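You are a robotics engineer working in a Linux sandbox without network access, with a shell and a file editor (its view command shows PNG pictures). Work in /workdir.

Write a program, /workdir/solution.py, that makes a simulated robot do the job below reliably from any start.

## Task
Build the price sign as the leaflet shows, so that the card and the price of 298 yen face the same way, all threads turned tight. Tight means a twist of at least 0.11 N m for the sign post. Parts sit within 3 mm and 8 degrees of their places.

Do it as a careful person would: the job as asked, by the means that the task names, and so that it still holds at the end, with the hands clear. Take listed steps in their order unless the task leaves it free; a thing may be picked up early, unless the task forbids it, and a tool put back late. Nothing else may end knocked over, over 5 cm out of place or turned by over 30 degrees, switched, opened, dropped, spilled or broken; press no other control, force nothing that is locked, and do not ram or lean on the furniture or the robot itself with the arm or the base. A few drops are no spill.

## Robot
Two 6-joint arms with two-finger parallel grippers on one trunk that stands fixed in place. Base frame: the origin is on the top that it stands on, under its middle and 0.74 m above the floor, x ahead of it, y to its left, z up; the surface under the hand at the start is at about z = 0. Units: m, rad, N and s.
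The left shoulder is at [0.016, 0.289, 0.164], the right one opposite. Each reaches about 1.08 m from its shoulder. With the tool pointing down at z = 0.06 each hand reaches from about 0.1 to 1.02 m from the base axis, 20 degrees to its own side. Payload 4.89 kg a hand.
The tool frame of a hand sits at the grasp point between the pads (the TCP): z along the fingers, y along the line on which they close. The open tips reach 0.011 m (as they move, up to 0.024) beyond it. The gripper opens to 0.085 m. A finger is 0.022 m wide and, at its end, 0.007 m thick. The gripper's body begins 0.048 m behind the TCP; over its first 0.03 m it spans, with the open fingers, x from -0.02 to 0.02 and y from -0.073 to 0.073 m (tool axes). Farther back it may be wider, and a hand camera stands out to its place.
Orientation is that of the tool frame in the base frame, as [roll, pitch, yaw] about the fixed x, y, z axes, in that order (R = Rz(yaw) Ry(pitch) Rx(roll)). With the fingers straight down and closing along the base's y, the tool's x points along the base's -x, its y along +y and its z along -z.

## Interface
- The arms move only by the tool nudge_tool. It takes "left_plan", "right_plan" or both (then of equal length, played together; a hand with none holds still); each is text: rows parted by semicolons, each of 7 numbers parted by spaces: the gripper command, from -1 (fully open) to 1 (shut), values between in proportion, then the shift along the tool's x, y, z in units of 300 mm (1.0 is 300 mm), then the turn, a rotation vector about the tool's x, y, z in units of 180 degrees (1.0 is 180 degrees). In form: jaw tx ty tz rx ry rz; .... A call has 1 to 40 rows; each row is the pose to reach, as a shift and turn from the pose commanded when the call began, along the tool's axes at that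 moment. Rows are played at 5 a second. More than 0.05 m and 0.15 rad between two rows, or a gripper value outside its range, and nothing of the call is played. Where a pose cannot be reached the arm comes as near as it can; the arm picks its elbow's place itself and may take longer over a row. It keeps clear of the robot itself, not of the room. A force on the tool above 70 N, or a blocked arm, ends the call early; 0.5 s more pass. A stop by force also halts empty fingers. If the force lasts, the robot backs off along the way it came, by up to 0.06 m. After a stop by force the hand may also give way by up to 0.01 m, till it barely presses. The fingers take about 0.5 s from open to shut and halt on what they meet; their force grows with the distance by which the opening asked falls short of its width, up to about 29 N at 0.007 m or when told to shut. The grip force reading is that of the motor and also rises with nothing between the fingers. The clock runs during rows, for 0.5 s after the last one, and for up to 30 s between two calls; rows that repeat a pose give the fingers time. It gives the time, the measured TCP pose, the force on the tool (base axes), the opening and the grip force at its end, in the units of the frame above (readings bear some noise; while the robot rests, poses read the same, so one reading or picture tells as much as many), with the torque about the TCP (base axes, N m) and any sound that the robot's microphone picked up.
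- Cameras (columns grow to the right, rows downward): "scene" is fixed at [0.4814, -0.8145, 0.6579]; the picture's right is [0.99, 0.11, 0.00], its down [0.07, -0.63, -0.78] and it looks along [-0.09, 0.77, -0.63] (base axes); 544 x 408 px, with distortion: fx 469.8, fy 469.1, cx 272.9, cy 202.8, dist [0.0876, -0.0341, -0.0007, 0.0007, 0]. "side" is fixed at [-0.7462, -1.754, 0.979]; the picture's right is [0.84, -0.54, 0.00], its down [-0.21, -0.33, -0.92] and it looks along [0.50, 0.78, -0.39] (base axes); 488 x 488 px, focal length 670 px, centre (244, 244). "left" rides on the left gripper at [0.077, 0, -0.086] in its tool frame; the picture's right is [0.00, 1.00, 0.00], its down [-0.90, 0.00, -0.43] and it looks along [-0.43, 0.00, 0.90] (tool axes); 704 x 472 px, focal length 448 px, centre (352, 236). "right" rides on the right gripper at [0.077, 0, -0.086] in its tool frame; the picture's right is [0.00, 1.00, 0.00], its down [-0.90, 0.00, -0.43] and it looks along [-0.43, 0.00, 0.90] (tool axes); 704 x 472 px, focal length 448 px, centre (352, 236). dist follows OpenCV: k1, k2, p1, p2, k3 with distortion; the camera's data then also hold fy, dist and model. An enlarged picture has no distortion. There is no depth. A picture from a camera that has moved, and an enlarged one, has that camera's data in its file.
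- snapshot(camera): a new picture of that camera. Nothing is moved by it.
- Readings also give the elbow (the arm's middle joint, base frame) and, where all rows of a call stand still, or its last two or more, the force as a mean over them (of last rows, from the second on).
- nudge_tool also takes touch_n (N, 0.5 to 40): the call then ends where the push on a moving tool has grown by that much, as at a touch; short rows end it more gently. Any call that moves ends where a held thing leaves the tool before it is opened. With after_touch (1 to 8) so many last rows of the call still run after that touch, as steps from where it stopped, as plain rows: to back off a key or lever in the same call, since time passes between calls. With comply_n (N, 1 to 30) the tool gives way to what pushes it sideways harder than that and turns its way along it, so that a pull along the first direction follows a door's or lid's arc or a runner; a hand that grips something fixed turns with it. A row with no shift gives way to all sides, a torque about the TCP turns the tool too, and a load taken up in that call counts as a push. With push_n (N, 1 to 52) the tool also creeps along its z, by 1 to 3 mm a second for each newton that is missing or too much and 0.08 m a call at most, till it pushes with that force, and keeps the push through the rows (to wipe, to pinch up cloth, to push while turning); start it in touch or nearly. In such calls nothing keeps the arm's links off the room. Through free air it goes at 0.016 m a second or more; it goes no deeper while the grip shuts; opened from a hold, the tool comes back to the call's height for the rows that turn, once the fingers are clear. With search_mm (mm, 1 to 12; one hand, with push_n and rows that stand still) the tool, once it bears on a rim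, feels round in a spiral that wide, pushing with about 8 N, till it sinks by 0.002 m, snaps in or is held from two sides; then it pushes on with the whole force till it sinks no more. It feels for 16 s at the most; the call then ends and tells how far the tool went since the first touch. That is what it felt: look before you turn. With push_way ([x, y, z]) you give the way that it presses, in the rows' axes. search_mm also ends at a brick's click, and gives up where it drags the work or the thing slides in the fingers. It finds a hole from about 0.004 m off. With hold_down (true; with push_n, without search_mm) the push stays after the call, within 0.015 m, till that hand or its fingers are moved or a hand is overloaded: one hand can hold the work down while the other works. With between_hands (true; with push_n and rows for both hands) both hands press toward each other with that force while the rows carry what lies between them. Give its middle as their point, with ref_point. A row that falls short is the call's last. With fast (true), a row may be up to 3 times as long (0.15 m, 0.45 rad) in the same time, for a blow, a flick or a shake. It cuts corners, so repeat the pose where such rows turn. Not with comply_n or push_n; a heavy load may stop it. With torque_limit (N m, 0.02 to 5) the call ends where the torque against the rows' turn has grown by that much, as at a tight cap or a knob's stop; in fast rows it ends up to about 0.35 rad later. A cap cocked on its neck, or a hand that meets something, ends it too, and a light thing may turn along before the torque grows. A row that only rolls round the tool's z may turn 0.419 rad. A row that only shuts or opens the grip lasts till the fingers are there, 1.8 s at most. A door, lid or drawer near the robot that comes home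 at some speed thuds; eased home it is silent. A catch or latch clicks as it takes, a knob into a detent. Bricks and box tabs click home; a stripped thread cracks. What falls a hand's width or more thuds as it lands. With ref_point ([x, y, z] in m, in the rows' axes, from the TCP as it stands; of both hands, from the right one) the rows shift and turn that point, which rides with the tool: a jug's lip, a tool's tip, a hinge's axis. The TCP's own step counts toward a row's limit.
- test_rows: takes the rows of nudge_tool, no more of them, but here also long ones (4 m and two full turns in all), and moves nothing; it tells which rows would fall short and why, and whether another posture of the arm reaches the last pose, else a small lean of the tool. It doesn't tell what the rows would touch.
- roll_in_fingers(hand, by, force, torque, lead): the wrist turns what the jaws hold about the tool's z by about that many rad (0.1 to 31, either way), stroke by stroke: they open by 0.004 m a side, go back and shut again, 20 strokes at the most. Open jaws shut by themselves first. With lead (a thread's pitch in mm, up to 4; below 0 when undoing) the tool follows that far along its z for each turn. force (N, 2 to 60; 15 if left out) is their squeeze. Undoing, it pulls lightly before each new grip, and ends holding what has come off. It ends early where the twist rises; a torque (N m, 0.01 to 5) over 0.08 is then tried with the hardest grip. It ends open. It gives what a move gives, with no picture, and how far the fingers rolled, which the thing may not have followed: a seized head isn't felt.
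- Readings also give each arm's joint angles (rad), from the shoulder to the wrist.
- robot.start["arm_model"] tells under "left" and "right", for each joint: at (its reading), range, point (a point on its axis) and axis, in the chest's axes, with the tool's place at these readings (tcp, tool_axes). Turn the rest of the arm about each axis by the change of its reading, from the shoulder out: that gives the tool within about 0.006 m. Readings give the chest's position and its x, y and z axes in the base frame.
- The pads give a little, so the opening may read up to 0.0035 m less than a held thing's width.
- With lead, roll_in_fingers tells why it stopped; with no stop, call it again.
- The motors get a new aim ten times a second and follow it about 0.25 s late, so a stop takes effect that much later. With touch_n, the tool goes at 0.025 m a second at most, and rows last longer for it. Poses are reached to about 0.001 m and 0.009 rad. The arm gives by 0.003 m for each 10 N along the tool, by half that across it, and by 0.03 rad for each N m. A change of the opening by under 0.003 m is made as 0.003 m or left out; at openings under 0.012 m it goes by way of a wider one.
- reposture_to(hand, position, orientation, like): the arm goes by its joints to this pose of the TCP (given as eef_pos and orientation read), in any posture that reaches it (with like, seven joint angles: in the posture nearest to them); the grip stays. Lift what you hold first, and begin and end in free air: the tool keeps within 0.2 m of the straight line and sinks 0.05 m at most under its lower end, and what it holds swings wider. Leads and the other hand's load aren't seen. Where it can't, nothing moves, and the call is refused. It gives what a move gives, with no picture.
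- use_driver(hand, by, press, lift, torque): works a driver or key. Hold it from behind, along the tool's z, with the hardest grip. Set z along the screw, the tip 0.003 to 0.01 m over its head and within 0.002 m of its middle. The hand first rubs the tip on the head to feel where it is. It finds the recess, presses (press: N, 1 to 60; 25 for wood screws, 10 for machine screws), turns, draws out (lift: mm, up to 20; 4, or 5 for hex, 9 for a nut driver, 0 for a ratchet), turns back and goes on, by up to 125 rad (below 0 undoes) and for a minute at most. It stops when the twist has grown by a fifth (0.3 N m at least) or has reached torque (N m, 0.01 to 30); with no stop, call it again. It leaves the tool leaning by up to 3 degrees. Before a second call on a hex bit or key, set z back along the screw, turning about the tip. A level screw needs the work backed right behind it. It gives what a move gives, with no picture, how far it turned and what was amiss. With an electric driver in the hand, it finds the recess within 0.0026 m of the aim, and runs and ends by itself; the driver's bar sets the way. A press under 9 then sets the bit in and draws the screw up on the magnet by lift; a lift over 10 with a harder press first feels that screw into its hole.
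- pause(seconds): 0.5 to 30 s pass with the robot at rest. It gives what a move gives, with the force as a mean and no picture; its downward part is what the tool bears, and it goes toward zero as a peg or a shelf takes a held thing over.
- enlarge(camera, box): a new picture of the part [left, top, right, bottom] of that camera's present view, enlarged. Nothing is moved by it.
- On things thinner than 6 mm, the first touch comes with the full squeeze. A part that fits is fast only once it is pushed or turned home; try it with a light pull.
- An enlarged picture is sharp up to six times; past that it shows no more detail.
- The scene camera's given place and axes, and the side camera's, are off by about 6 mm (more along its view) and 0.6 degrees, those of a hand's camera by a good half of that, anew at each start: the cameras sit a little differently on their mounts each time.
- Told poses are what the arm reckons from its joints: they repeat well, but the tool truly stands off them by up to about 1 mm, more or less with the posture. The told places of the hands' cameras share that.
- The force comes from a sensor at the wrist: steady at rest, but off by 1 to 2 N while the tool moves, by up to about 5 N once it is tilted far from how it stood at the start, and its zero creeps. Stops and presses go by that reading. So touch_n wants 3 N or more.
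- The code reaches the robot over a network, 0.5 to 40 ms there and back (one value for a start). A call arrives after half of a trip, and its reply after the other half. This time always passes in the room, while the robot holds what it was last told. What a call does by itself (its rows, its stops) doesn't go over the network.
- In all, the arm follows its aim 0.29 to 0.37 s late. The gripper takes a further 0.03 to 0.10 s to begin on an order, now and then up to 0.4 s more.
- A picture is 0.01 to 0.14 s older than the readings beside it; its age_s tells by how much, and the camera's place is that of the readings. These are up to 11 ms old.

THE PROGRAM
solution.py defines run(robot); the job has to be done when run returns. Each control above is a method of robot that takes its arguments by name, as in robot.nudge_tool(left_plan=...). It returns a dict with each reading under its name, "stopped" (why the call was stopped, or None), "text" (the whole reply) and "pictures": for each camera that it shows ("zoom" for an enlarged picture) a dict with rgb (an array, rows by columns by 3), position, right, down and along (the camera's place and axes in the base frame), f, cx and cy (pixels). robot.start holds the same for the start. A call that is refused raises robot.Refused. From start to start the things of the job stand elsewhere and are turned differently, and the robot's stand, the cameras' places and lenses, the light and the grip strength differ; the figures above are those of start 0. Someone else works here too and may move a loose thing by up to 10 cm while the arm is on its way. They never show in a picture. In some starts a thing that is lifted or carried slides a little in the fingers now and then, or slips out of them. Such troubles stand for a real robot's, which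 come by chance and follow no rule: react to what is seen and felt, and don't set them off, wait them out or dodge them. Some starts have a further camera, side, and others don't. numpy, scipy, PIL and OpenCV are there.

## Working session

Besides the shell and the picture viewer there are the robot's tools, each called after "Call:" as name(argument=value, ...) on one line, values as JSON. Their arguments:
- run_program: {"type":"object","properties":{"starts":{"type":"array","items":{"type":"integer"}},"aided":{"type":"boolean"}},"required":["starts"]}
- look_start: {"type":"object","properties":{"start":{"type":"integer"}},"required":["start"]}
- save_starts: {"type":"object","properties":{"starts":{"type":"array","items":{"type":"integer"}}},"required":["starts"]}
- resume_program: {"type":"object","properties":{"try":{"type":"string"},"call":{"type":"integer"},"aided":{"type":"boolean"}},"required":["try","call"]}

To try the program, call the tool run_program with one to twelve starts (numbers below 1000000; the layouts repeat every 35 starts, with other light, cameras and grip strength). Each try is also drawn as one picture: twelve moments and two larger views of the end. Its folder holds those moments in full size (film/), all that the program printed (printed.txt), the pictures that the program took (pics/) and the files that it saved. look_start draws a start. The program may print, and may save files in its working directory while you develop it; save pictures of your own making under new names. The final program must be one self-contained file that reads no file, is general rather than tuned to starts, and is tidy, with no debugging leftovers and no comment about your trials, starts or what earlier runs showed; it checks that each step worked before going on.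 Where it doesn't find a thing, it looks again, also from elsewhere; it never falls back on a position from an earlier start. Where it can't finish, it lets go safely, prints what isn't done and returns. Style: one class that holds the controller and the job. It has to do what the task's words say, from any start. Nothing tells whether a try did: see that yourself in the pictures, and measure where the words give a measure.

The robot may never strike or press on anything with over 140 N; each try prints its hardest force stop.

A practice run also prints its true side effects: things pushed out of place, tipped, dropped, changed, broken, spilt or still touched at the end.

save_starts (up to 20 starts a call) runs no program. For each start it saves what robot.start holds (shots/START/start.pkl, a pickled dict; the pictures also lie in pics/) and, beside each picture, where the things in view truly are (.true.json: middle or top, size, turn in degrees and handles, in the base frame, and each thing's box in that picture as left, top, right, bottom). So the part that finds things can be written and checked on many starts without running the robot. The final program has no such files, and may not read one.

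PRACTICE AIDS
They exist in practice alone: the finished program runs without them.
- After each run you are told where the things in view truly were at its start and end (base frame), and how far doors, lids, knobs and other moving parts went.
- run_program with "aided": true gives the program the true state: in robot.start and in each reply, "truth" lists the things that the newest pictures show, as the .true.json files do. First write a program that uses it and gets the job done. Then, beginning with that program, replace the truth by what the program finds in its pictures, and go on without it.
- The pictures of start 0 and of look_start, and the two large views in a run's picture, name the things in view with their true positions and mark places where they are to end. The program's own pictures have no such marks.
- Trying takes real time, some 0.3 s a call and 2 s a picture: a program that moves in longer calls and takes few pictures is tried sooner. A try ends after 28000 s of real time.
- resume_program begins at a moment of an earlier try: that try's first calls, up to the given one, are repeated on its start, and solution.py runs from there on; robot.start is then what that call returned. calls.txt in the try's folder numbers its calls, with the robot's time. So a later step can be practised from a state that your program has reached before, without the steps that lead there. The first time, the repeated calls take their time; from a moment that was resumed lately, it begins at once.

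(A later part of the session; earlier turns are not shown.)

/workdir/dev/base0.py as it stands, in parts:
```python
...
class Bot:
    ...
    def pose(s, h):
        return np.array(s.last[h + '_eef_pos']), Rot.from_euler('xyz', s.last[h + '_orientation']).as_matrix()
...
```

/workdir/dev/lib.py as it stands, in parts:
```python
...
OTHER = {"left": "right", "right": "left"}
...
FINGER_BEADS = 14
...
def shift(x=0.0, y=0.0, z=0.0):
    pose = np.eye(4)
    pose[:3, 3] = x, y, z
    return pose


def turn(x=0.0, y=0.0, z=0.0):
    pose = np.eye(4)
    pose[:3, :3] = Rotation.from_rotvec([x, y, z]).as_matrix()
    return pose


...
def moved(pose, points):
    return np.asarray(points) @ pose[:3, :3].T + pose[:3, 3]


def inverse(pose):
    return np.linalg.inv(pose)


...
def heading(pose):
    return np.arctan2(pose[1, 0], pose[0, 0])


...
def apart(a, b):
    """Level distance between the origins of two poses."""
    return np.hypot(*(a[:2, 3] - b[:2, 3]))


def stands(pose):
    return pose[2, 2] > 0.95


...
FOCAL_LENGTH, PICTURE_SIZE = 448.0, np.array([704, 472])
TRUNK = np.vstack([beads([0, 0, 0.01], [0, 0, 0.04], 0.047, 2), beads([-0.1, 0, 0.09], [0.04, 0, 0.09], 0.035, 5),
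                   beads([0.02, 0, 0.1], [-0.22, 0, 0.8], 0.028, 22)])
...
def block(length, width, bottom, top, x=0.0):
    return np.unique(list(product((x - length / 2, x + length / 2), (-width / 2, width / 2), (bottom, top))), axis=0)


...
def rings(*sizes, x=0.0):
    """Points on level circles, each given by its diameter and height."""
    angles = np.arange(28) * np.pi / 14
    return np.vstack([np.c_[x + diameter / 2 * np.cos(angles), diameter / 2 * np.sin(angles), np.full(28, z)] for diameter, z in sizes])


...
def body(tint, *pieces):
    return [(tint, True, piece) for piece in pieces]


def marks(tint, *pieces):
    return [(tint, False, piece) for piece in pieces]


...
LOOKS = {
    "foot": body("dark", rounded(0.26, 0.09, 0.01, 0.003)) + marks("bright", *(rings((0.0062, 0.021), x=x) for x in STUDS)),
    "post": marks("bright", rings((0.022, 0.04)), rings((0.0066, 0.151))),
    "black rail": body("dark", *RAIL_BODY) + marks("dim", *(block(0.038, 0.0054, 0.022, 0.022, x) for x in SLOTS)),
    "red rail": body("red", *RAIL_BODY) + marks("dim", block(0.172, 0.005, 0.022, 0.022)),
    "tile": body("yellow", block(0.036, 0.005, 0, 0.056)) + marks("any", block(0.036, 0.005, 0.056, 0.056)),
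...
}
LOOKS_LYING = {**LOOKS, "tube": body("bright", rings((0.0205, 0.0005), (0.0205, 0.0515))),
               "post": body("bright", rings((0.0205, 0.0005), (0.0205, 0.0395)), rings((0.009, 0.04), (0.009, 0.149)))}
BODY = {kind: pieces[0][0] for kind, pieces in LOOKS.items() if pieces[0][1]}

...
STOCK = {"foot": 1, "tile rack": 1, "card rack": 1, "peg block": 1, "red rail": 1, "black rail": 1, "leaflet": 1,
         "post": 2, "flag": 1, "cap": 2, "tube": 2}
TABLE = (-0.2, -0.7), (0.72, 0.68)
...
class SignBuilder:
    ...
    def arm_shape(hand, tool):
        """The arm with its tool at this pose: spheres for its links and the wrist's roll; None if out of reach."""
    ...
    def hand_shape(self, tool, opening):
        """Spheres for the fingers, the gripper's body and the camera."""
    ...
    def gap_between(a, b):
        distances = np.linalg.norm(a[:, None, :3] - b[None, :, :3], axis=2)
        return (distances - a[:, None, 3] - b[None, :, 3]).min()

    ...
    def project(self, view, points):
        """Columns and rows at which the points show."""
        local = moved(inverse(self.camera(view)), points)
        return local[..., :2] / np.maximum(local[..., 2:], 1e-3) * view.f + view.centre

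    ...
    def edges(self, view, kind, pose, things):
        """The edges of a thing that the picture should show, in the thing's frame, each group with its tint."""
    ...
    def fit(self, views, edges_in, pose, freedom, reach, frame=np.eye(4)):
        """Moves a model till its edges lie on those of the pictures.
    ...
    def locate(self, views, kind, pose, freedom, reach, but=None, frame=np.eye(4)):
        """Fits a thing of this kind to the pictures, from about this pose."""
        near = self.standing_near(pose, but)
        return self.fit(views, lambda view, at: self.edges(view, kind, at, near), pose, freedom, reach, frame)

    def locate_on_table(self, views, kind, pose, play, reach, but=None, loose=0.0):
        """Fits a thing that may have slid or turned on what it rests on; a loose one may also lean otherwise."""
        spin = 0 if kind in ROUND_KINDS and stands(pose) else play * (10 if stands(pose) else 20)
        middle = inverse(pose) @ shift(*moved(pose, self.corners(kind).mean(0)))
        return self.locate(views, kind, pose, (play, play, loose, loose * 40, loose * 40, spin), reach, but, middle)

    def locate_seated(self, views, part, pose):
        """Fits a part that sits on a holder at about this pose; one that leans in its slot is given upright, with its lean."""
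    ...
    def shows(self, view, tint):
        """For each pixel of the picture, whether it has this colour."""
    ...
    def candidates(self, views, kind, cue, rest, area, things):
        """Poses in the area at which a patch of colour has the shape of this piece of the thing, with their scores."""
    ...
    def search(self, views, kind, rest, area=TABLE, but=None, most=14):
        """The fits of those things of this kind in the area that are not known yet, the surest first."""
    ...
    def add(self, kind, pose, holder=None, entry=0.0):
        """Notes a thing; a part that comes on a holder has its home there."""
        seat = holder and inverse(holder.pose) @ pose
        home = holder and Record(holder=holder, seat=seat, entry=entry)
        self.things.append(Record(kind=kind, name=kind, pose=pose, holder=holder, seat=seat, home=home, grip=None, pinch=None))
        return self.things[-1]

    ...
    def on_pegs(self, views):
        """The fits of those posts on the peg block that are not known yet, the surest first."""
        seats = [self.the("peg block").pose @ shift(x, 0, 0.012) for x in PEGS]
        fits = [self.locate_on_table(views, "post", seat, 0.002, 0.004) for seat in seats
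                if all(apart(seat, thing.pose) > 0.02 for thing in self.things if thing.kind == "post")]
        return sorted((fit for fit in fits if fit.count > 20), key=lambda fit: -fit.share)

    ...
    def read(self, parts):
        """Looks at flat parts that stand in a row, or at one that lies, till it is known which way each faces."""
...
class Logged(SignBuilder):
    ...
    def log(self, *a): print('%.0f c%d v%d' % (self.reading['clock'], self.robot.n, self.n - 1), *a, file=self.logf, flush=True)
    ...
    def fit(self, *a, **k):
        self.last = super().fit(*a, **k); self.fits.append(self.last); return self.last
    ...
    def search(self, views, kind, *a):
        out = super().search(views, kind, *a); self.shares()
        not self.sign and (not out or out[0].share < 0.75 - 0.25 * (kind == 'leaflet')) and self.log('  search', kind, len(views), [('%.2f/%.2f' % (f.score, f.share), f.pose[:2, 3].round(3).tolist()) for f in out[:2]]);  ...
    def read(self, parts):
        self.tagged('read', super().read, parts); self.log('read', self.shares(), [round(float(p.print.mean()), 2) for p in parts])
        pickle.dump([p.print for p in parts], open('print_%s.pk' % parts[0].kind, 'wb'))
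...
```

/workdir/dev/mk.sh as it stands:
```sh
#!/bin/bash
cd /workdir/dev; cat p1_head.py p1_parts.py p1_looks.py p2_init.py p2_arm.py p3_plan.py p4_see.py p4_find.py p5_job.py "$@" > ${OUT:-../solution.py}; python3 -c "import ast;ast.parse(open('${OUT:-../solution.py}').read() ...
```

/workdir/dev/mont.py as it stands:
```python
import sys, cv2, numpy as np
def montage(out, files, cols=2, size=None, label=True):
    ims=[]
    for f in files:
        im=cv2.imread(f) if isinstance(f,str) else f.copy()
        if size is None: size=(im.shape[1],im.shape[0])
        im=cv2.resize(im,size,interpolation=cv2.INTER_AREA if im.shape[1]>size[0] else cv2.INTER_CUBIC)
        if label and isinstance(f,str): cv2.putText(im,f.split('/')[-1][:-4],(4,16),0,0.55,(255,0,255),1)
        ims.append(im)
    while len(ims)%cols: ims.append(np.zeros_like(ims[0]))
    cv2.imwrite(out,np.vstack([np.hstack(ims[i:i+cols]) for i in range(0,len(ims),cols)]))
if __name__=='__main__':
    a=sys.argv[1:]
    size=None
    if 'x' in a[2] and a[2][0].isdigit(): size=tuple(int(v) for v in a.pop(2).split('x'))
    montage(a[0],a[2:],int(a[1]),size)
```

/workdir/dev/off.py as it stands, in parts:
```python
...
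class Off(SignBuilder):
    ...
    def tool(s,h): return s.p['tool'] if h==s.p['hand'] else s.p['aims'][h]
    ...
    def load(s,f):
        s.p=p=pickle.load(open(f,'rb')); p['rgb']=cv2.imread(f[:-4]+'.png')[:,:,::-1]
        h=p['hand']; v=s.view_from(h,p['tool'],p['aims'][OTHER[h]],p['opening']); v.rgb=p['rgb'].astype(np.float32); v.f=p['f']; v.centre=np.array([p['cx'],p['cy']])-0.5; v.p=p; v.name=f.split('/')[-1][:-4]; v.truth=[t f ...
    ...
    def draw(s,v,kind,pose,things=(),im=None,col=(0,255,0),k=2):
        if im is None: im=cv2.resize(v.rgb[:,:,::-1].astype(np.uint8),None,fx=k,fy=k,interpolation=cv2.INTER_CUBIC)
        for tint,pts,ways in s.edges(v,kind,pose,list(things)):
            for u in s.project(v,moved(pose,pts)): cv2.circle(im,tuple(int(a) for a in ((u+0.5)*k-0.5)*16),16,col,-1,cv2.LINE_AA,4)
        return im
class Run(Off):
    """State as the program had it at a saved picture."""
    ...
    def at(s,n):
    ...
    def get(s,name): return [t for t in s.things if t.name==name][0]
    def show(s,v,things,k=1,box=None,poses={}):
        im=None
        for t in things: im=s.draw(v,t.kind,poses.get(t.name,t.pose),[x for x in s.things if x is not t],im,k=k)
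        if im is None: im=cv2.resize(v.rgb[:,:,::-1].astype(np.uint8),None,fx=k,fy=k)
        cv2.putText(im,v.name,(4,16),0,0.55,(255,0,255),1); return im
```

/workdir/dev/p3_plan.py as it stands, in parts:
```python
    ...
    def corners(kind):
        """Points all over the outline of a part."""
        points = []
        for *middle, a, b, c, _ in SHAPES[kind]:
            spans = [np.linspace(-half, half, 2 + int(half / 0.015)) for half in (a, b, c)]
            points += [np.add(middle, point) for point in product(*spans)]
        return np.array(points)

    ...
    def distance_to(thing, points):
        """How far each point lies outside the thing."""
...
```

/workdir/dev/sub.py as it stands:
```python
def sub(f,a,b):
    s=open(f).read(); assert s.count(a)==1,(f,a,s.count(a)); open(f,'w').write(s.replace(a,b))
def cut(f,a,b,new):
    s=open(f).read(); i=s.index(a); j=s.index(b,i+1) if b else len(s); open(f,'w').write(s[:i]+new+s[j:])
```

```bash
cd /workdir/dev; rm -f m1.png; cat > t25.py <<'E'
from off import *
r=Run('026_start20'); v=r.at(16); vs=[r.load(f) for f in r.files[:16]]; vs=[v for v in vs if abs(v.f-448)<1]
tr=[t for v in vs for t in v.truth if t.kind=='leaflet'][0]; print(tr.pose[:3,3],np.degrees(heading(tr.pose)))
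ims=[]
for v in vs[:4]:
    im=r.draw(v,'leaflet',tr.pose,[],k=1); m=r.shows(v,'ink')>0; im[m]=(0.5*im[m]+[127,0,127]).astype(np.uint8); ims.append(cv2.resize(im,(528,354)))
cv2.imwrite('m1.png',np.vstack([np.hstack(ims[:2]),np.hstack(ims[2:])]))
f=r.locate_on_table(vs,'leaflet',tr.pose,0.008,0.012); print(f.share,f.count,f.pose[:3,3])
print([(p[:2,3].round(3),round(s,2)) for p,s in islice(r.candidates(vs,'leaflet',LOOKS['leaflet'][0],np.eye(4),TABLE,r.things),16)])
E
python3 t25.py
```

```text
[ 0.54 -0.19  0.  ] -91.0
0.7147852147852147 274.0 [ 0.54 -0.19  0.  ]
[(array([ 0.47, -0.66]), np.float64(0.56)), (array([ 0.35, -0.66]), np.float64(0.56)), (array([ 0.39, -0.66]), np.float64(0.55)), (array([ 0.43, -0.66]), np.float64(0.53)), (array([ 0.5 , -0.66]), np.float64(0.5)), (array([ 0.53, -0.66]), np.float64(0.5)), (array([0.1 , 0.21]), np.float64(0.43)), (array([0.15, 0.13]), np.float64(0.4)), (array([0.16, 0.11]), np.float64(0.39)), (array([ 0.29, -0.52]), np.float64(0.38)), (array([0.43, 0.18]), np.float64(0.38)), (array([0.43, 0.21]), np.float64(0.37)), (array([ 0.59, -0.51]), np.float64(0.36)), (array([0.13, 0.16]), np.float64(0.36)), (array([ 0.61, -0.06]), np.float64(0.36)), (array([ 0.58, -0.51]), np.float64(0.36))]
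```

View /workdir/dev/m1.png

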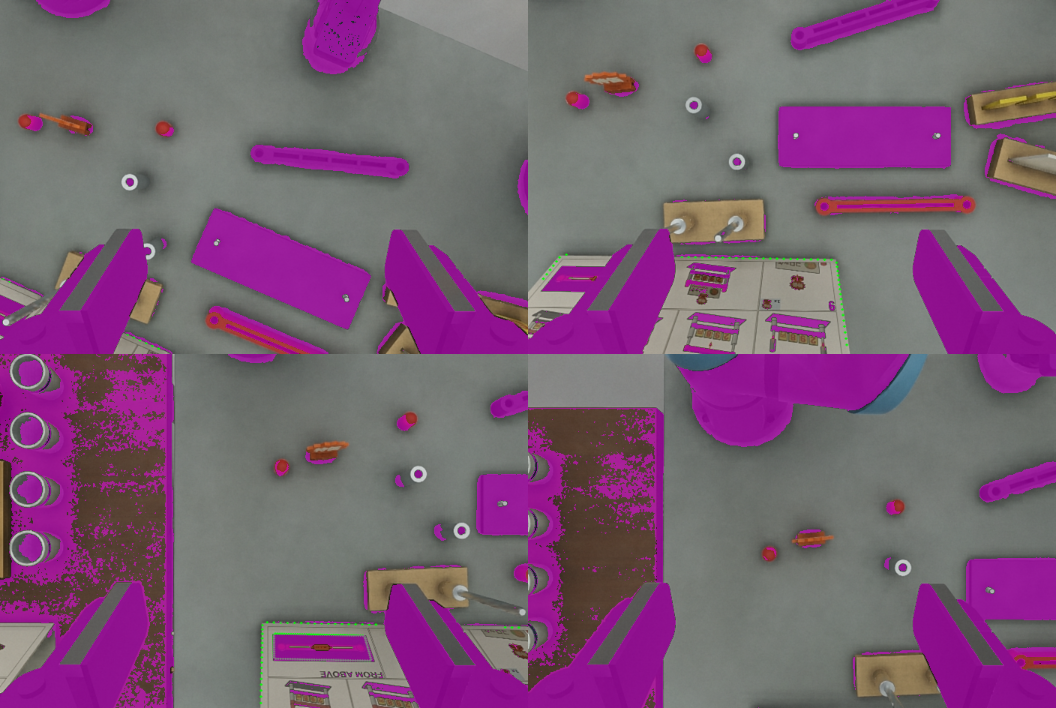

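```bash
cd /workdir/dev; cat > t26.py <<'E'
from off import *
import os
def survey(d):
    r=Run(d)
    if len(r.files)<17: return
    r.at(16); ref=[t for t in r.things]; truth=[]
    for f in r.files[:20]: truth+=r.load(f).truth
    vs=[r.load(f) for f in r.files[:16]]; vs=[v for v in vs if abs(v.f-448)<1]; r.things=[]; out=[]; pb=None
    for kind,count in STOCK.items():
      for _ in range(count):
        fits=r.on_pegs(vs) if kind=='post' else r.search(vs,kind,np.eye(4),most=MOST)
        T=[t for t in truth+ref if t.kind==kind]
        ok=[any(apart(f.pose,t.pose)<0.012 for t in T) for f in fits]
        rate=lambda f:f.share+getattr(f,'score',0)/2
        good=next((f for f,o in zip(fits,ok) if o),None); bad=next((f for f,o in zip(fits,ok) if not o),None)
        if good is None or good.share<0.62 or bad and rate(bad)>rate(good)-0.2:
            out.append('%s %s/%s'%(kind,good and '%.2f+%.2f'%(good.share,getattr(good,'score',0)),bad and '%.2f+%.2f@%.2f,%.2f'%(bad.share,getattr(bad,'score',0),*bad.pose[:2,3])))
        pose=good.pose if good else next((t.pose for t in T if all(apart(t.pose,x.pose)>0.012 for x in r.things if x.kind==kind)),None)
        if pose is not None: r.add(kind,pose)
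    print(os.path.basename(d),' | '.join(out),flush=True)
MOST=int(sys.argv[1])
for d in sys.argv[2:]: survey(d)
E
OUT=lib.py ./mk.sh x_log.py; export OMP_NUM_THREADS=1; (timeout 570 python3 t26.py 40 /workdir/runs/026_* > a.txt 2>&1 & timeout 570 python3 t26.py 40 /workdir/runs/025_start{6,11,21,33,29,23} /workdir/runs/023_start{3,17,24} /workdir/runs/024_start12 > b.txt 2>&1; wait); cat a.txt b.txt | cut -c1-220
```

```text
026_start1 black rail 0.39+0.33/0.37+0.31@0.03,0.23 | leaflet 0.58+0.56/0.45+0.51@0.03,0.32
026_start13 leaflet 0.59+0.40/0.29+0.55@0.07,0.30
026_start16 
026_start2 
026_start20 
026_start30 
026_start34 
026_start4 
026_start7 
026_start9 
025_start6 
025_start11 
025_start21 
025_start33 leaflet 0.60+0.47/0.38+0.30@0.50,-0.17
025_start29 
025_start23 tile rack 0.64+0.68/0.68+0.28@0.11,-0.63
023_start3 
023_start17 leaflet 0.58+0.64/0.32+0.77@-0.08,0.29
023_start24 
024_start12 
```

```bash
cd /workdir/dev; cat > t27.py <<'E'
from off import *
def gaps(s,h,t,o):
    a=s.arm_shape(h,t)
    if a is None: return 'unreach'
    gr=s.hand_shape(t,o); sp=np.vstack([gr,a.far]); ot=s.p['aims'][OTHER[h]]; b=s.arm_shape(OTHER[h],ot); mv=np.vstack([a.near[9:],a.middle,a.far,gr]); H=sp[:,2]-sp[:,3]
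    out=[(s.gap_between(sp,a.near)-0.033,'self'),(s.gap_between(gr[-3:],a.middle)-0.01,'cam'),(s.gap_between(mv,TRUNK)-0.01,'trunk'),(s.gap_between(mv,np.vstack([b.near,b.middle,b.far]))-0.05,'other'),(H[FINGER_BEADS:].min()-0.008,'table')]
    out+=[((s.distance_to(x,sp[:,:3])-sp[:,3]).min(),x.name) for x in s.things]
    return ' '.join('%s %.3f'%(n,g) for g,n in sorted(out)[:3])+' roll %.2f'%a.roll
if __name__=='__main__':
  for d in ('026_start30','026_start16'):
    r=Run(d); v=r.at(len(r.files)-1); h=v.hand; print(d,h,v.tool[:3,3],v.tool[:3,2])
    for back in (0,0.025,0.05): print('  ',back,gaps(r,h,v.tool@shift(z=-back),0.04))
E
python3 t27.py; sed -n '/^[0-9]* c355 /,$p' ../runs/026_start16/log.txt | grep -E "grasp|SOUGHT|look|lowered|load|TROUB" | cut -d' ' -f2- | cut -c1-130 | head -16;  sed -n '/^[0-9]* c578 /,$p' ../runs/026_start1/log.txt | grep -E "grasp|SOUGHT|NOTS|TROUB|FAIL" | cut -d' ' -f2- | cut -c1-130 | head -16; sed -n '/^[0-9]* c154 /,$p' ../runs/026_start4/log.txt | grep -E "grasp|NOTS|TROUB|FAIL|DONE" | cut -d' ' -f2- | cut -c1-100 | head -12
```

```text
026_start30 left [ 0.16 -0.01  0.06] [ 0.    0.85 -0.53]
   0 other -0.012 table 0.014 post 0.029 roll 2.94
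   0.025 other -0.036 table 0.027 cap 0.035 roll 2.95
   0.05 other -0.059 cap 0.039 table 0.040 roll 2.96
026_start16 left [0.34 0.06 0.13] [ 0.43 -0.74 -0.51]
   0 self -0.004 tube 0.024 post 0.030 roll -0.49
   0.025 unreach
   0.05 unreach
c355 v73 SOUGHT tube [ 0.293 -0.103  0.   ] -> [0.234 0.107 0.011] up 0.00 on None true-est [0.0 -0.9 0.3] tilt 90
c355 v73 grasp tube left tilt 63 w22 lean 27 gap 0.025 direct
c358 v74   look NOTSEEN 0.47/62 [0.0 0.0] true-est [0.0 -0.9 0.3] tilt 90
c364 v77 SOUGHT tube [0.234 0.107 0.011] -> [0.233 0.108 0.011] up 0.11 on None true-est [3.4 1.3 -0.6] tilt 90
c364 v77 grasp tube left tilt 54 w22 lean 31 gap 0.025 direct
c366 v78   look ok 0.67/62 [-0.1 -0.0] true-est [3.4 0.3 0.5] tilt 90
c368 v79   look ok 0.71/62 [0.1 0.0] true-est [3.3 0.2 -0.1] tilt 90
c373 v80   load 0.89/15 [0.1 -2.3] -0.0deg true-est [2.9 -0.3 0.0] tilt 174
c381 v82   load 1.00/16 [-0.2 0.3] 0.0deg true-est [-0.5 -0.2 -0.2] tilt 180
c391 v83   lowered 5 left -0.1 
c395 v83 TROUBLE the left arm did not get there (out of reach); looking again
c396 v83 TROUBLE the left arm did not get there (out of reach); looking again
c397 v83 TROUBLE the left arm did not get there (out of reach); looking again
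c398 v83 TROUBLE the left arm did not get there (out of reach); looking again
c399 v83 TROUBLE the left arm did not get there (out of reach); looking again
c400 v83 TROUBLE the left arm did not get there (out of reach); looking again
c578 v146 SOUGHT tube [0.168 0.063 0.011] -> [0.17  0.062 0.016] up -0.13 on None true-est [1.6 -0.0 -0.5] tilt 90
c578 v146 grasp tube left tilt 54 w22 lean 43 gap 0.010 direct
c585 v148   look NOTSEEN 0.00/62 [0.0 0.0] true-est [12.1 55.3 -44.3] tilt 90
c592 v150 SOUGHT tube [0.17  0.064 0.016] -> [0.203 0.087 0.017] up -0.15 on None true-est [2.5 -1.3 0.9] tilt 90
c592 v150 grasp tube left tilt 99 w22 lean 2 gap 0.009 ASIDE
c606 v154 grasp tube left tilt 54 w22 lean 36 gap 0.024 direct
c609 v155   look NOTSEEN 0.49/62 [0.0 0.0] true-est [0.0 -7.0 -3.0] tilt 90
c616 v157 SOUGHT tube [0.2   0.026 0.011] -> [0.194 0.028 0.011] up 0.00 on None true-est [0.0 -1.2 -0.9] tilt 90
c616 v157 grasp tube right tilt 54 w22 lean 36 gap 0.016 direct
c621 v158   look NOTSEEN 0.51/62 [0.0 0.0] true-est [0.0 -1.2 -0.9] tilt 90
c625 v160 SOUGHT tube [0.194 0.028 0.011] -> [0.188 0.027 0.015] up -0.05 on None true-est [2.2 1.7 -1.2] tilt 90
c625 v160 grasp tube right tilt 54 w22 lean 39 gap 0.011 direct
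c627 v161   look NOTSEEN 0.31/62 [0.0 -0.0] true-est [2.2 1.7 -1.2] tilt 90
c631 v163 SOUGHT tube [0.188 0.027 0.015] -> [0.191 0.028 0.011] up 0.00 on None true-est [0.0 -0.1 -1.1] tilt 90
c631 v163 grasp tube right tilt 54 w22 lean 36 gap 0.016 direct
c635 v165   look NOTSEEN 0.41/62 [0.0 0.0] true-est [0.0 -0.5 -0.7] tilt 90
c154 v65 grasp post right tilt 36 w22 lean 57 gap -0.016 ASIDE
c156 v66   look NOTSEEN 0.46/99 [0.0 0.0] true-est [0.1 -1.8 -0.5] tilt 93
c162 v69 grasp post right tilt 45 w22 lean 48 gap -0.017 ASIDE
c164 v70   look NOTSEEN 0.43/78 [-0.0 -0.0] true-est [0.0 0.7 0.4] tilt 93
c170 v73 grasp post right tilt 54 w22 lean 39 gap -0.013 ASIDE
c184 v77 grasp post right tilt 0 w10 lean 0 gap 0.058 direct
c186 v78   look NOTSEEN 0.30/52 [0.0 0.0] true-est [34.0 -84.0 12.5] tilt 0
c192 v81 grasp post right tilt 99 w22 lean 21 gap 0.009 ASIDE
c202 v84 TROUBLE the right arm did not get there (stopped in row 4 (right hand): the held thing left
c211 v87 grasp post right tilt 54 w22 lean 39 gap 0.024 ASIDE
c215 v89   look NOTSEEN 0.52/66 [0.0 -0.0] true-est [-0.0 1.6 1.6] tilt 93
c222 v92 grasp post right tilt 54 w22 lean 40 gap 0.018 ASIDE
```

```bash
cd /workdir/dev; rm -f m1.png; cat > t28.py <<'E'
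from off import *
ims=[]
for d,n,kind in (('1',141,'tube'),('1',158,'tube'),('1',161,'tube'),('1',165,'tube'),('16',74,'tube'),('9',56,'tube'),('4',24,'post'),('4',36,'post'),('4',49,'post'),('4',28+1,'post'),('4',89,'post'),('30',23,'post')):
    r=Run('026_start'+d); v=r.at(n); part=min([t for t in r.things if t.kind==kind and not stands(t.pose)] or [t for t in r.things if t.kind==kind],key=lambda t:apart(t.pose,v.tool))
    im=r.show(v,[part],k=2) if n not in(23,) else r.show(v,[],k=2); c=r.project(v,moved(part.pose,r.corners(kind).mean(0)))*2; h=np.array([250,190]) if kind=='post' else np.array([160,120]); c=np.clip(c,h,PICTURE_SIZE*2-h).astype(int)
    ims.append(cv2.resize(im[c[1]-h[1]:c[1]+h[1],c[0]-h[0]:c[0]+h[0]],(320,240),interpolation=cv2.INTER_AREA))
cv2.imwrite('m1.png',np.vstack([np.hstack(ims[i:i+4]) for i in (0,4,8)]))
E
python3 t28.py
```

```text
(no output)
```

View /workdir/dev/m1.png

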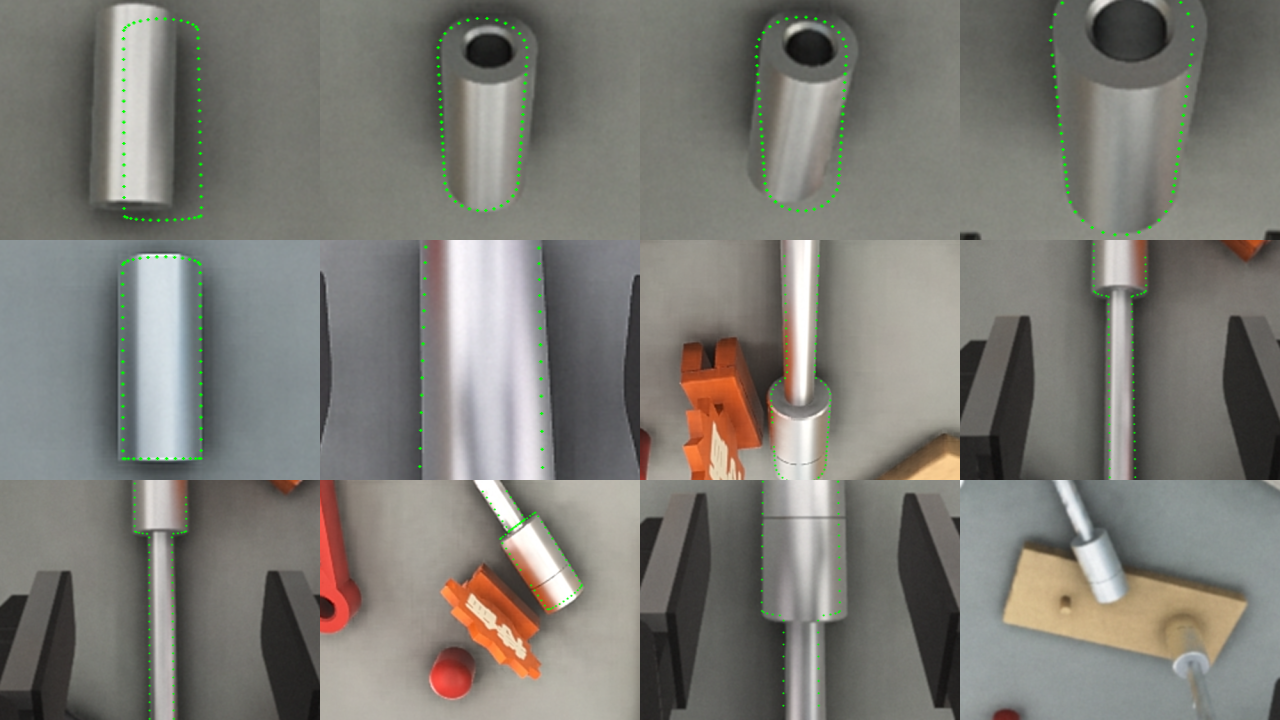

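```bash
cd /workdir/runs; python3 - <<'E'
import glob,re,os
seen={}
for d in sorted(glob.glob('0[12]*_start*')):
    if not os.path.exists(d+'/log.txt'): continue
    L=open(d+'/log.txt').read().splitlines(); ev=[]; n=0; name=None
    for i,l in enumerate(L):
        m=re.search(r' grasp (.*?) (left|right)',l)
        if m: name=m.group(1); n+=1
        if 'STOP' in l and 'left the tool' in l or 'TROUBLE' in l and 'not between' in l:
            s=next((x for x in L[i:i+60] if 'SOUGHT' in x),''); t=re.search(r'tilt (\d+)',s)
            ev.append('%s#%d>%s'%(name,n,t and t.group(1)))
    if ev: print(d,n,' '.join(ev))
    if n>=10: seen.setdefault(d.split('_')[1],[]).append(bool(ev))
print({k[5:]:''.join('X' if e else '.' for e in v) for k,v in seen.items()})
E
sed -n '/grasp card/,$p' 026_start1/log.txt | cut -d' ' -f2- | cut -c1-140 | head -12
```

```text
013_start0 5 tile 9#5>None
016_start1 16 tile 8#6>None tile 8#7>None
016_start10 16 tile 9#6>None flag#16>None
016_start12 14 tile yen#8>None red rail#11>None
016_start9 15 flag#14>None
017_start0 3 black rail#3>None
018_start0 40 tile 2#4>0
023_start11 8 post#1>0 tile yen#8>None
023_start21 7 tile yen#7>None
023_start30 8 tile yen#8>None
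023_start4 6 tile 8#6>None
024_start9 5 tile 9#5>None
025_start11 18 black rail#3>0
025_start21 19 post#1>0 tile 2#5>0
026_start1 37 tile 2#6>90 tube#20>90 tube#30>90 card#37>None
026_start13 35 tile 2#4>0 tile yen#16>90 tile yen#29>90
026_start34 22 black rail#3>0
026_start4 43 post#15>93 flag#40>98
{'2': '...', '1': 'X.X', '10': 'X', '11': '.X', '12': 'X', '4': '..X', '5': '..', '6': '...', '7': '..', '8': '.', '9': 'X.', '0': 'X', '17': '.', '24': '.', '3': '.', '33': '..', '34': '.X', '21': 'X', '23': '.', '29': '.', '13': 'X', '16': '.'}
c774 v206 grasp card left tilt 0 w4 lean 0 gap 0.033 direct
c777 v207   look ok 0.56/84 0.97/84 0.27/84 [-0.3 0.8] true-est [-0.5 -1.0 -0.0] tilt 1
c779 v208   look ok 0.33/64 0.72/64 0.36/64 [0.1 0.1] true-est [-0.6 -1.1 0.0] tilt 1
c783 v208   STOP stopped in row 13 (left hand): the held thing left the tool; the commanded pose is now the measured one
c783 v208   SOUND {'heard': 'thud'}
c783 v208 TROUBLE the left arm did not get there (stopped in row 13 (left hand): the held thing left the tool; the commanded pose is now the
c785 v208 SEEK card
c785 v208 SEEKHOLDER foot
c787 v209   confirm foot ok 0.87/185 w1.00 doubt [0.1 0.0] [-1.0 0.9] true-est [-0.3 -0.4 0.5] tilt 0
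c787 v209 SEEKHOLDER card rack
c787 v209   confirm card rack NO 0.00/0 w0.00 doubt [2.0 2.0] [0.0 0.0] 
c789 v210   confirm card rack NO 0.69/105 w0.15 doubt [0.2 0.1] [-0.2 1.1] true-est [-0.7 -0.2 0.0] tilt 0
```

```bash
cd /workdir/dev; cat > t29.py <<'E'
from off import *
import lib
# lying metal parts at the looks before a grasp
cases=[]
for d in sorted(glob.glob('/workdir/runs/026_*')):
    r=Run(d)
    for f in r.files:
        if 'tube_look' in f or 'post_look' in f:
            n=int(f.split('/v')[-1][:3]); v=r.at(n); kind='tube' if 'tube' in f else 'post'
            P=[t for t in r.things if t.kind==kind and not stands(t.pose) and abs(t.pose[2,2])<0.7]
            T=[t for t in v.truth if t.kind==kind and 60<t.tilt<120]
            if P and T and apart(P[0].pose,v.tool)<0.3: cases.append((d,n,kind))
print(len(cases))
def mid(r,kind,pose): return moved(pose,[0,0,r.corners(kind)[:,2].max()/2])
def run(name,method):
    out=[]
    for d,n,kind in cases:
        r=Run(d); v=r.at(n); p=[t for t in r.things if t.kind==kind and not stands(t.pose)][0]; T=min([t for t in v.truth if t.kind==kind],key=lambda t:apart(t.pose,p.pose))
        f=method(r,v,p,p.pose); e=np.linalg.norm((mid(r,kind,f.pose)-T.centre)[:2])*1000
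        g=method(r,v,p,shift(*0.045*p.pose[:3,1])@p.pose)
        if np.linalg.norm(mid(r,kind,p.pose)-T.centre)<0.02: out.append((kind=='post',f.share,e,g.share))
    out=np.array(out)
    for k in (0,1):
        o=out[out[:,0]==k]; print(name,'post' if k else 'tube','share',np.percentile(o[:,1],[0,10,50]),'err',np.percentile(o[:,2],[50,90,100]),'false',np.percentile(o[:,3],[50,90,100]))
old=lambda r,v,p,pose:r.locate_on_table([v],p.kind,pose,0.002,0.005,p)
def multi(reach,offs): return lambda r,v,p,pose:max((r.locate_on_table([v],p.kind,shift(*o*pose[:3,1])@pose,0.003,reach,p) for o in offs),key=lambda f:f.share)
run('old',old); run('old multi',multi(0.003,np.arange(-0.009,0.01,0.003)))
for tint in ('bright','shiny'):
    lib.LOOKS_LYING.update(tube=body(tint,rings((0.022,0),(0.022,0.052))),post=body(tint,rings((0.022,0),(0.022,0.04)),rings((0.01,0.04),(0.01,0.151))))
    run(tint+' true',old); run(tint+' multi2',multi(0.002,np.arange(-0.009,0.01,0.003))); run(tint+' multi3',multi(0.003,np.arange(-0.009,0.01,0.003)))
E
OMP_NUM_THREADS=1 timeout 570 python3 t29.py
```

```text
59
old tube share [0.31 0.47 0.59] err [1.46 3.13 6.39] false [0.   0.08 0.21]
old post share [0.41 0.45 0.54] err [1.38 2.2  2.6 ] false [0.06 0.14 0.27]
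old multi tube share [0.35 0.5  0.61] err [1.44 3.16 6.43] false [0.06 0.26 0.32]
old multi post share [0.43 0.49 0.58] err [1.3  2.73 6.47] false [0.12 0.21 0.24]
bright true tube share [0.36 0.41 0.68] err [1.3  5.36 7.1 ] false [0.  0.1 0.3]
bright true post share [0.59 0.74 0.81] err [0.71 1.28 1.69] false [0.06 0.12 0.14]
bright multi2 tube share [0.38 0.43 0.75] err [0.99 3.1  4.67] false [0.05 0.25 0.3 ]
bright multi2 post share [0.61 0.74 0.81] err [0.72 1.23 1.59] false [0.11 0.18 0.25]
bright multi3 tube share [0.4  0.52 0.78] err [0.91 2.47 5.93] false [0.05 0.27 0.3 ]
bright multi3 post share [0.61 0.74 0.81] err [0.72 1.26 1.59] false [0.12 0.19 0.25]
shiny true tube share [0.46 0.59 0.82] err [1.24 3.5  5.42] false [0.02 0.13 0.26]
shiny true post share [0.62 0.75 0.95] err [0.69 1.29 1.7 ] false [0.16 0.34 0.4 ]
shiny multi2 tube share [0.47 0.67 0.83] err [1.2  3.16 4.4 ] false [0.09 0.26 0.35]
shiny multi2 post share [0.65 0.75 0.94] err [0.74 1.44 1.6 ] false [0.2  0.34 0.54]
shiny multi3 tube share [0.46 0.67 0.83] err [1.2  3.14 5.34] false [0.09 0.25 0.3 ]
shiny multi3 post share [0.64 0.75 0.95] err [0.7  1.27 1.6 ] false [0.24 0.4  0.5 ]
```

```bash
cd /workdir/dev; python3 - <<'E'
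from sub import *
cut('p1_looks.py','LOOKS_LYING = {','BODY = {','''LOOKS_LYING = {**LOOKS, "tube": body("bright", rings((0.022, 0), (0.022, 0.052))),
               "post": body("bright", rings((0.022, 0), (0.022, 0.04)), rings((0.01, 0.04), (0.01, 0.151)))}
''')
sub('p4_see.py','''        return self.locate(views, kind, pose, (play, play, loose, loose * 40, loose * 40, spin), reach, but, middle)
''','''        freedom = play, play, loose, loose * 40, loose * 40, spin
        fits = [self.locate(views, kind, pose, freedom, reach, but, middle)]
        if kind in ("post", "tube") and not stands(pose) and fits[0].share > 0.2:
            # The gleams along a lying metal part are easily taken for its edges.
            fits += [self.locate(views, kind, shift(*aside * pose[:3, 1]) @ fits[0].pose, freedom, 0.003, but, middle)
                     for aside in (-0.006, -0.003, 0.003, 0.006)]
        return max(fits, key=lambda fit: fit.share)
''')
E
OUT=lib.py ./mk.sh x_log.py; cat > t30.py <<'E'
from off import *
import lib
cases=[]
for d in sorted(glob.glob('/workdir/runs/02[356]_*')):
    r=Run(d)
    fs=[f for f in r.files if any(t in f for t in ('card_look','card_after','straight','flag_held'))]
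    cases+=[(d,int(f.split('/v')[-1][:3]),f.split('_')[-1][:-4]) for f in fs[:7]]
print(len(cases))
def run(name):
    out={}
    for d,n,tag in cases:
        r=Run(d); v=r.at(n); p=r.get('card'); T=[t for t in v.truth if t.kind=='card']
        if not T or not p.holder: continue
        f=r.locate_seated([v],p,p.pose); e=moved(inverse(f.pose@turn(x=f.lean)),T[0].centre)[:2]*1000
        g=r.locate_seated([v],p,p.pose@shift(y=0.03 if n%2 else -0.03))
        out.setdefault(tag,[]).append((f.share,abs(e[0]),abs(e[1]),g.share))
    for tag,o in out.items():
        o=np.array(o); print(name,tag,len(o),'share',np.percentile(o[:,0],[0,10,50]),'ex',np.percentile(o[:,1],[50,100]),'ey',np.percentile(o[:,2],[50,90,100]),'false',np.percentile(o[:,3],[50,90,100]),flush=True)
if sys.argv[1]=='a': run('old')
else:
    lib.LOOKS['card']=marks("bright", block(0.17, 0.004, 0.09, 0.09)) + body("shiny", block(0.17, 0.004, 0, 0.09)); run('shiny')
E
export OMP_NUM_THREADS=1; timeout 570 python3 t30.py a & timeout 570 python3 t30.py b > b.txt; wait; cat b.txt
```

```text
96
old look 46 share [0.5  0.56 0.77] ex [0.27 1.25] ey [0.36 1.25 1.76] false [0.35 0.47 0.5 ]
old after 17 share [0.73 0.79 0.95] ex [0.43 0.98] ey [0.27 0.71 1.18] false [0.5 0.5 0.5]
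old held 15 share [0.79 0.87 1.  ] ex [0.43 1.46] ey [0.5  0.77 1.28] false [0.4  0.42 0.45]
old straight 13 share [0.62 0.69 0.8 ] ex [0.27 1.01] ey [0.27 0.66 1.07] false [0.43 0.46 0.46]
96
shiny look 46 share [0.75 0.78 0.88] ex [0.29 1.19] ey [0.29 0.96 1.76] false [0.22 0.4  0.57]
shiny after 17 share [0.86 0.9  0.98] ex [0.43 0.98] ey [0.27 0.71 1.18] false [0.5  0.57 0.59]
shiny held 15 share [0.88 0.93 1.  ] ex [0.52 1.46] ey [0.5  0.73 1.28] false [0.45 0.47 0.53]
shiny straight 13 share [0.62 0.79 0.9 ] ex [0.26 1.01] ey [0.27 0.97 1.07] false [0.47 0.53 0.57]
```

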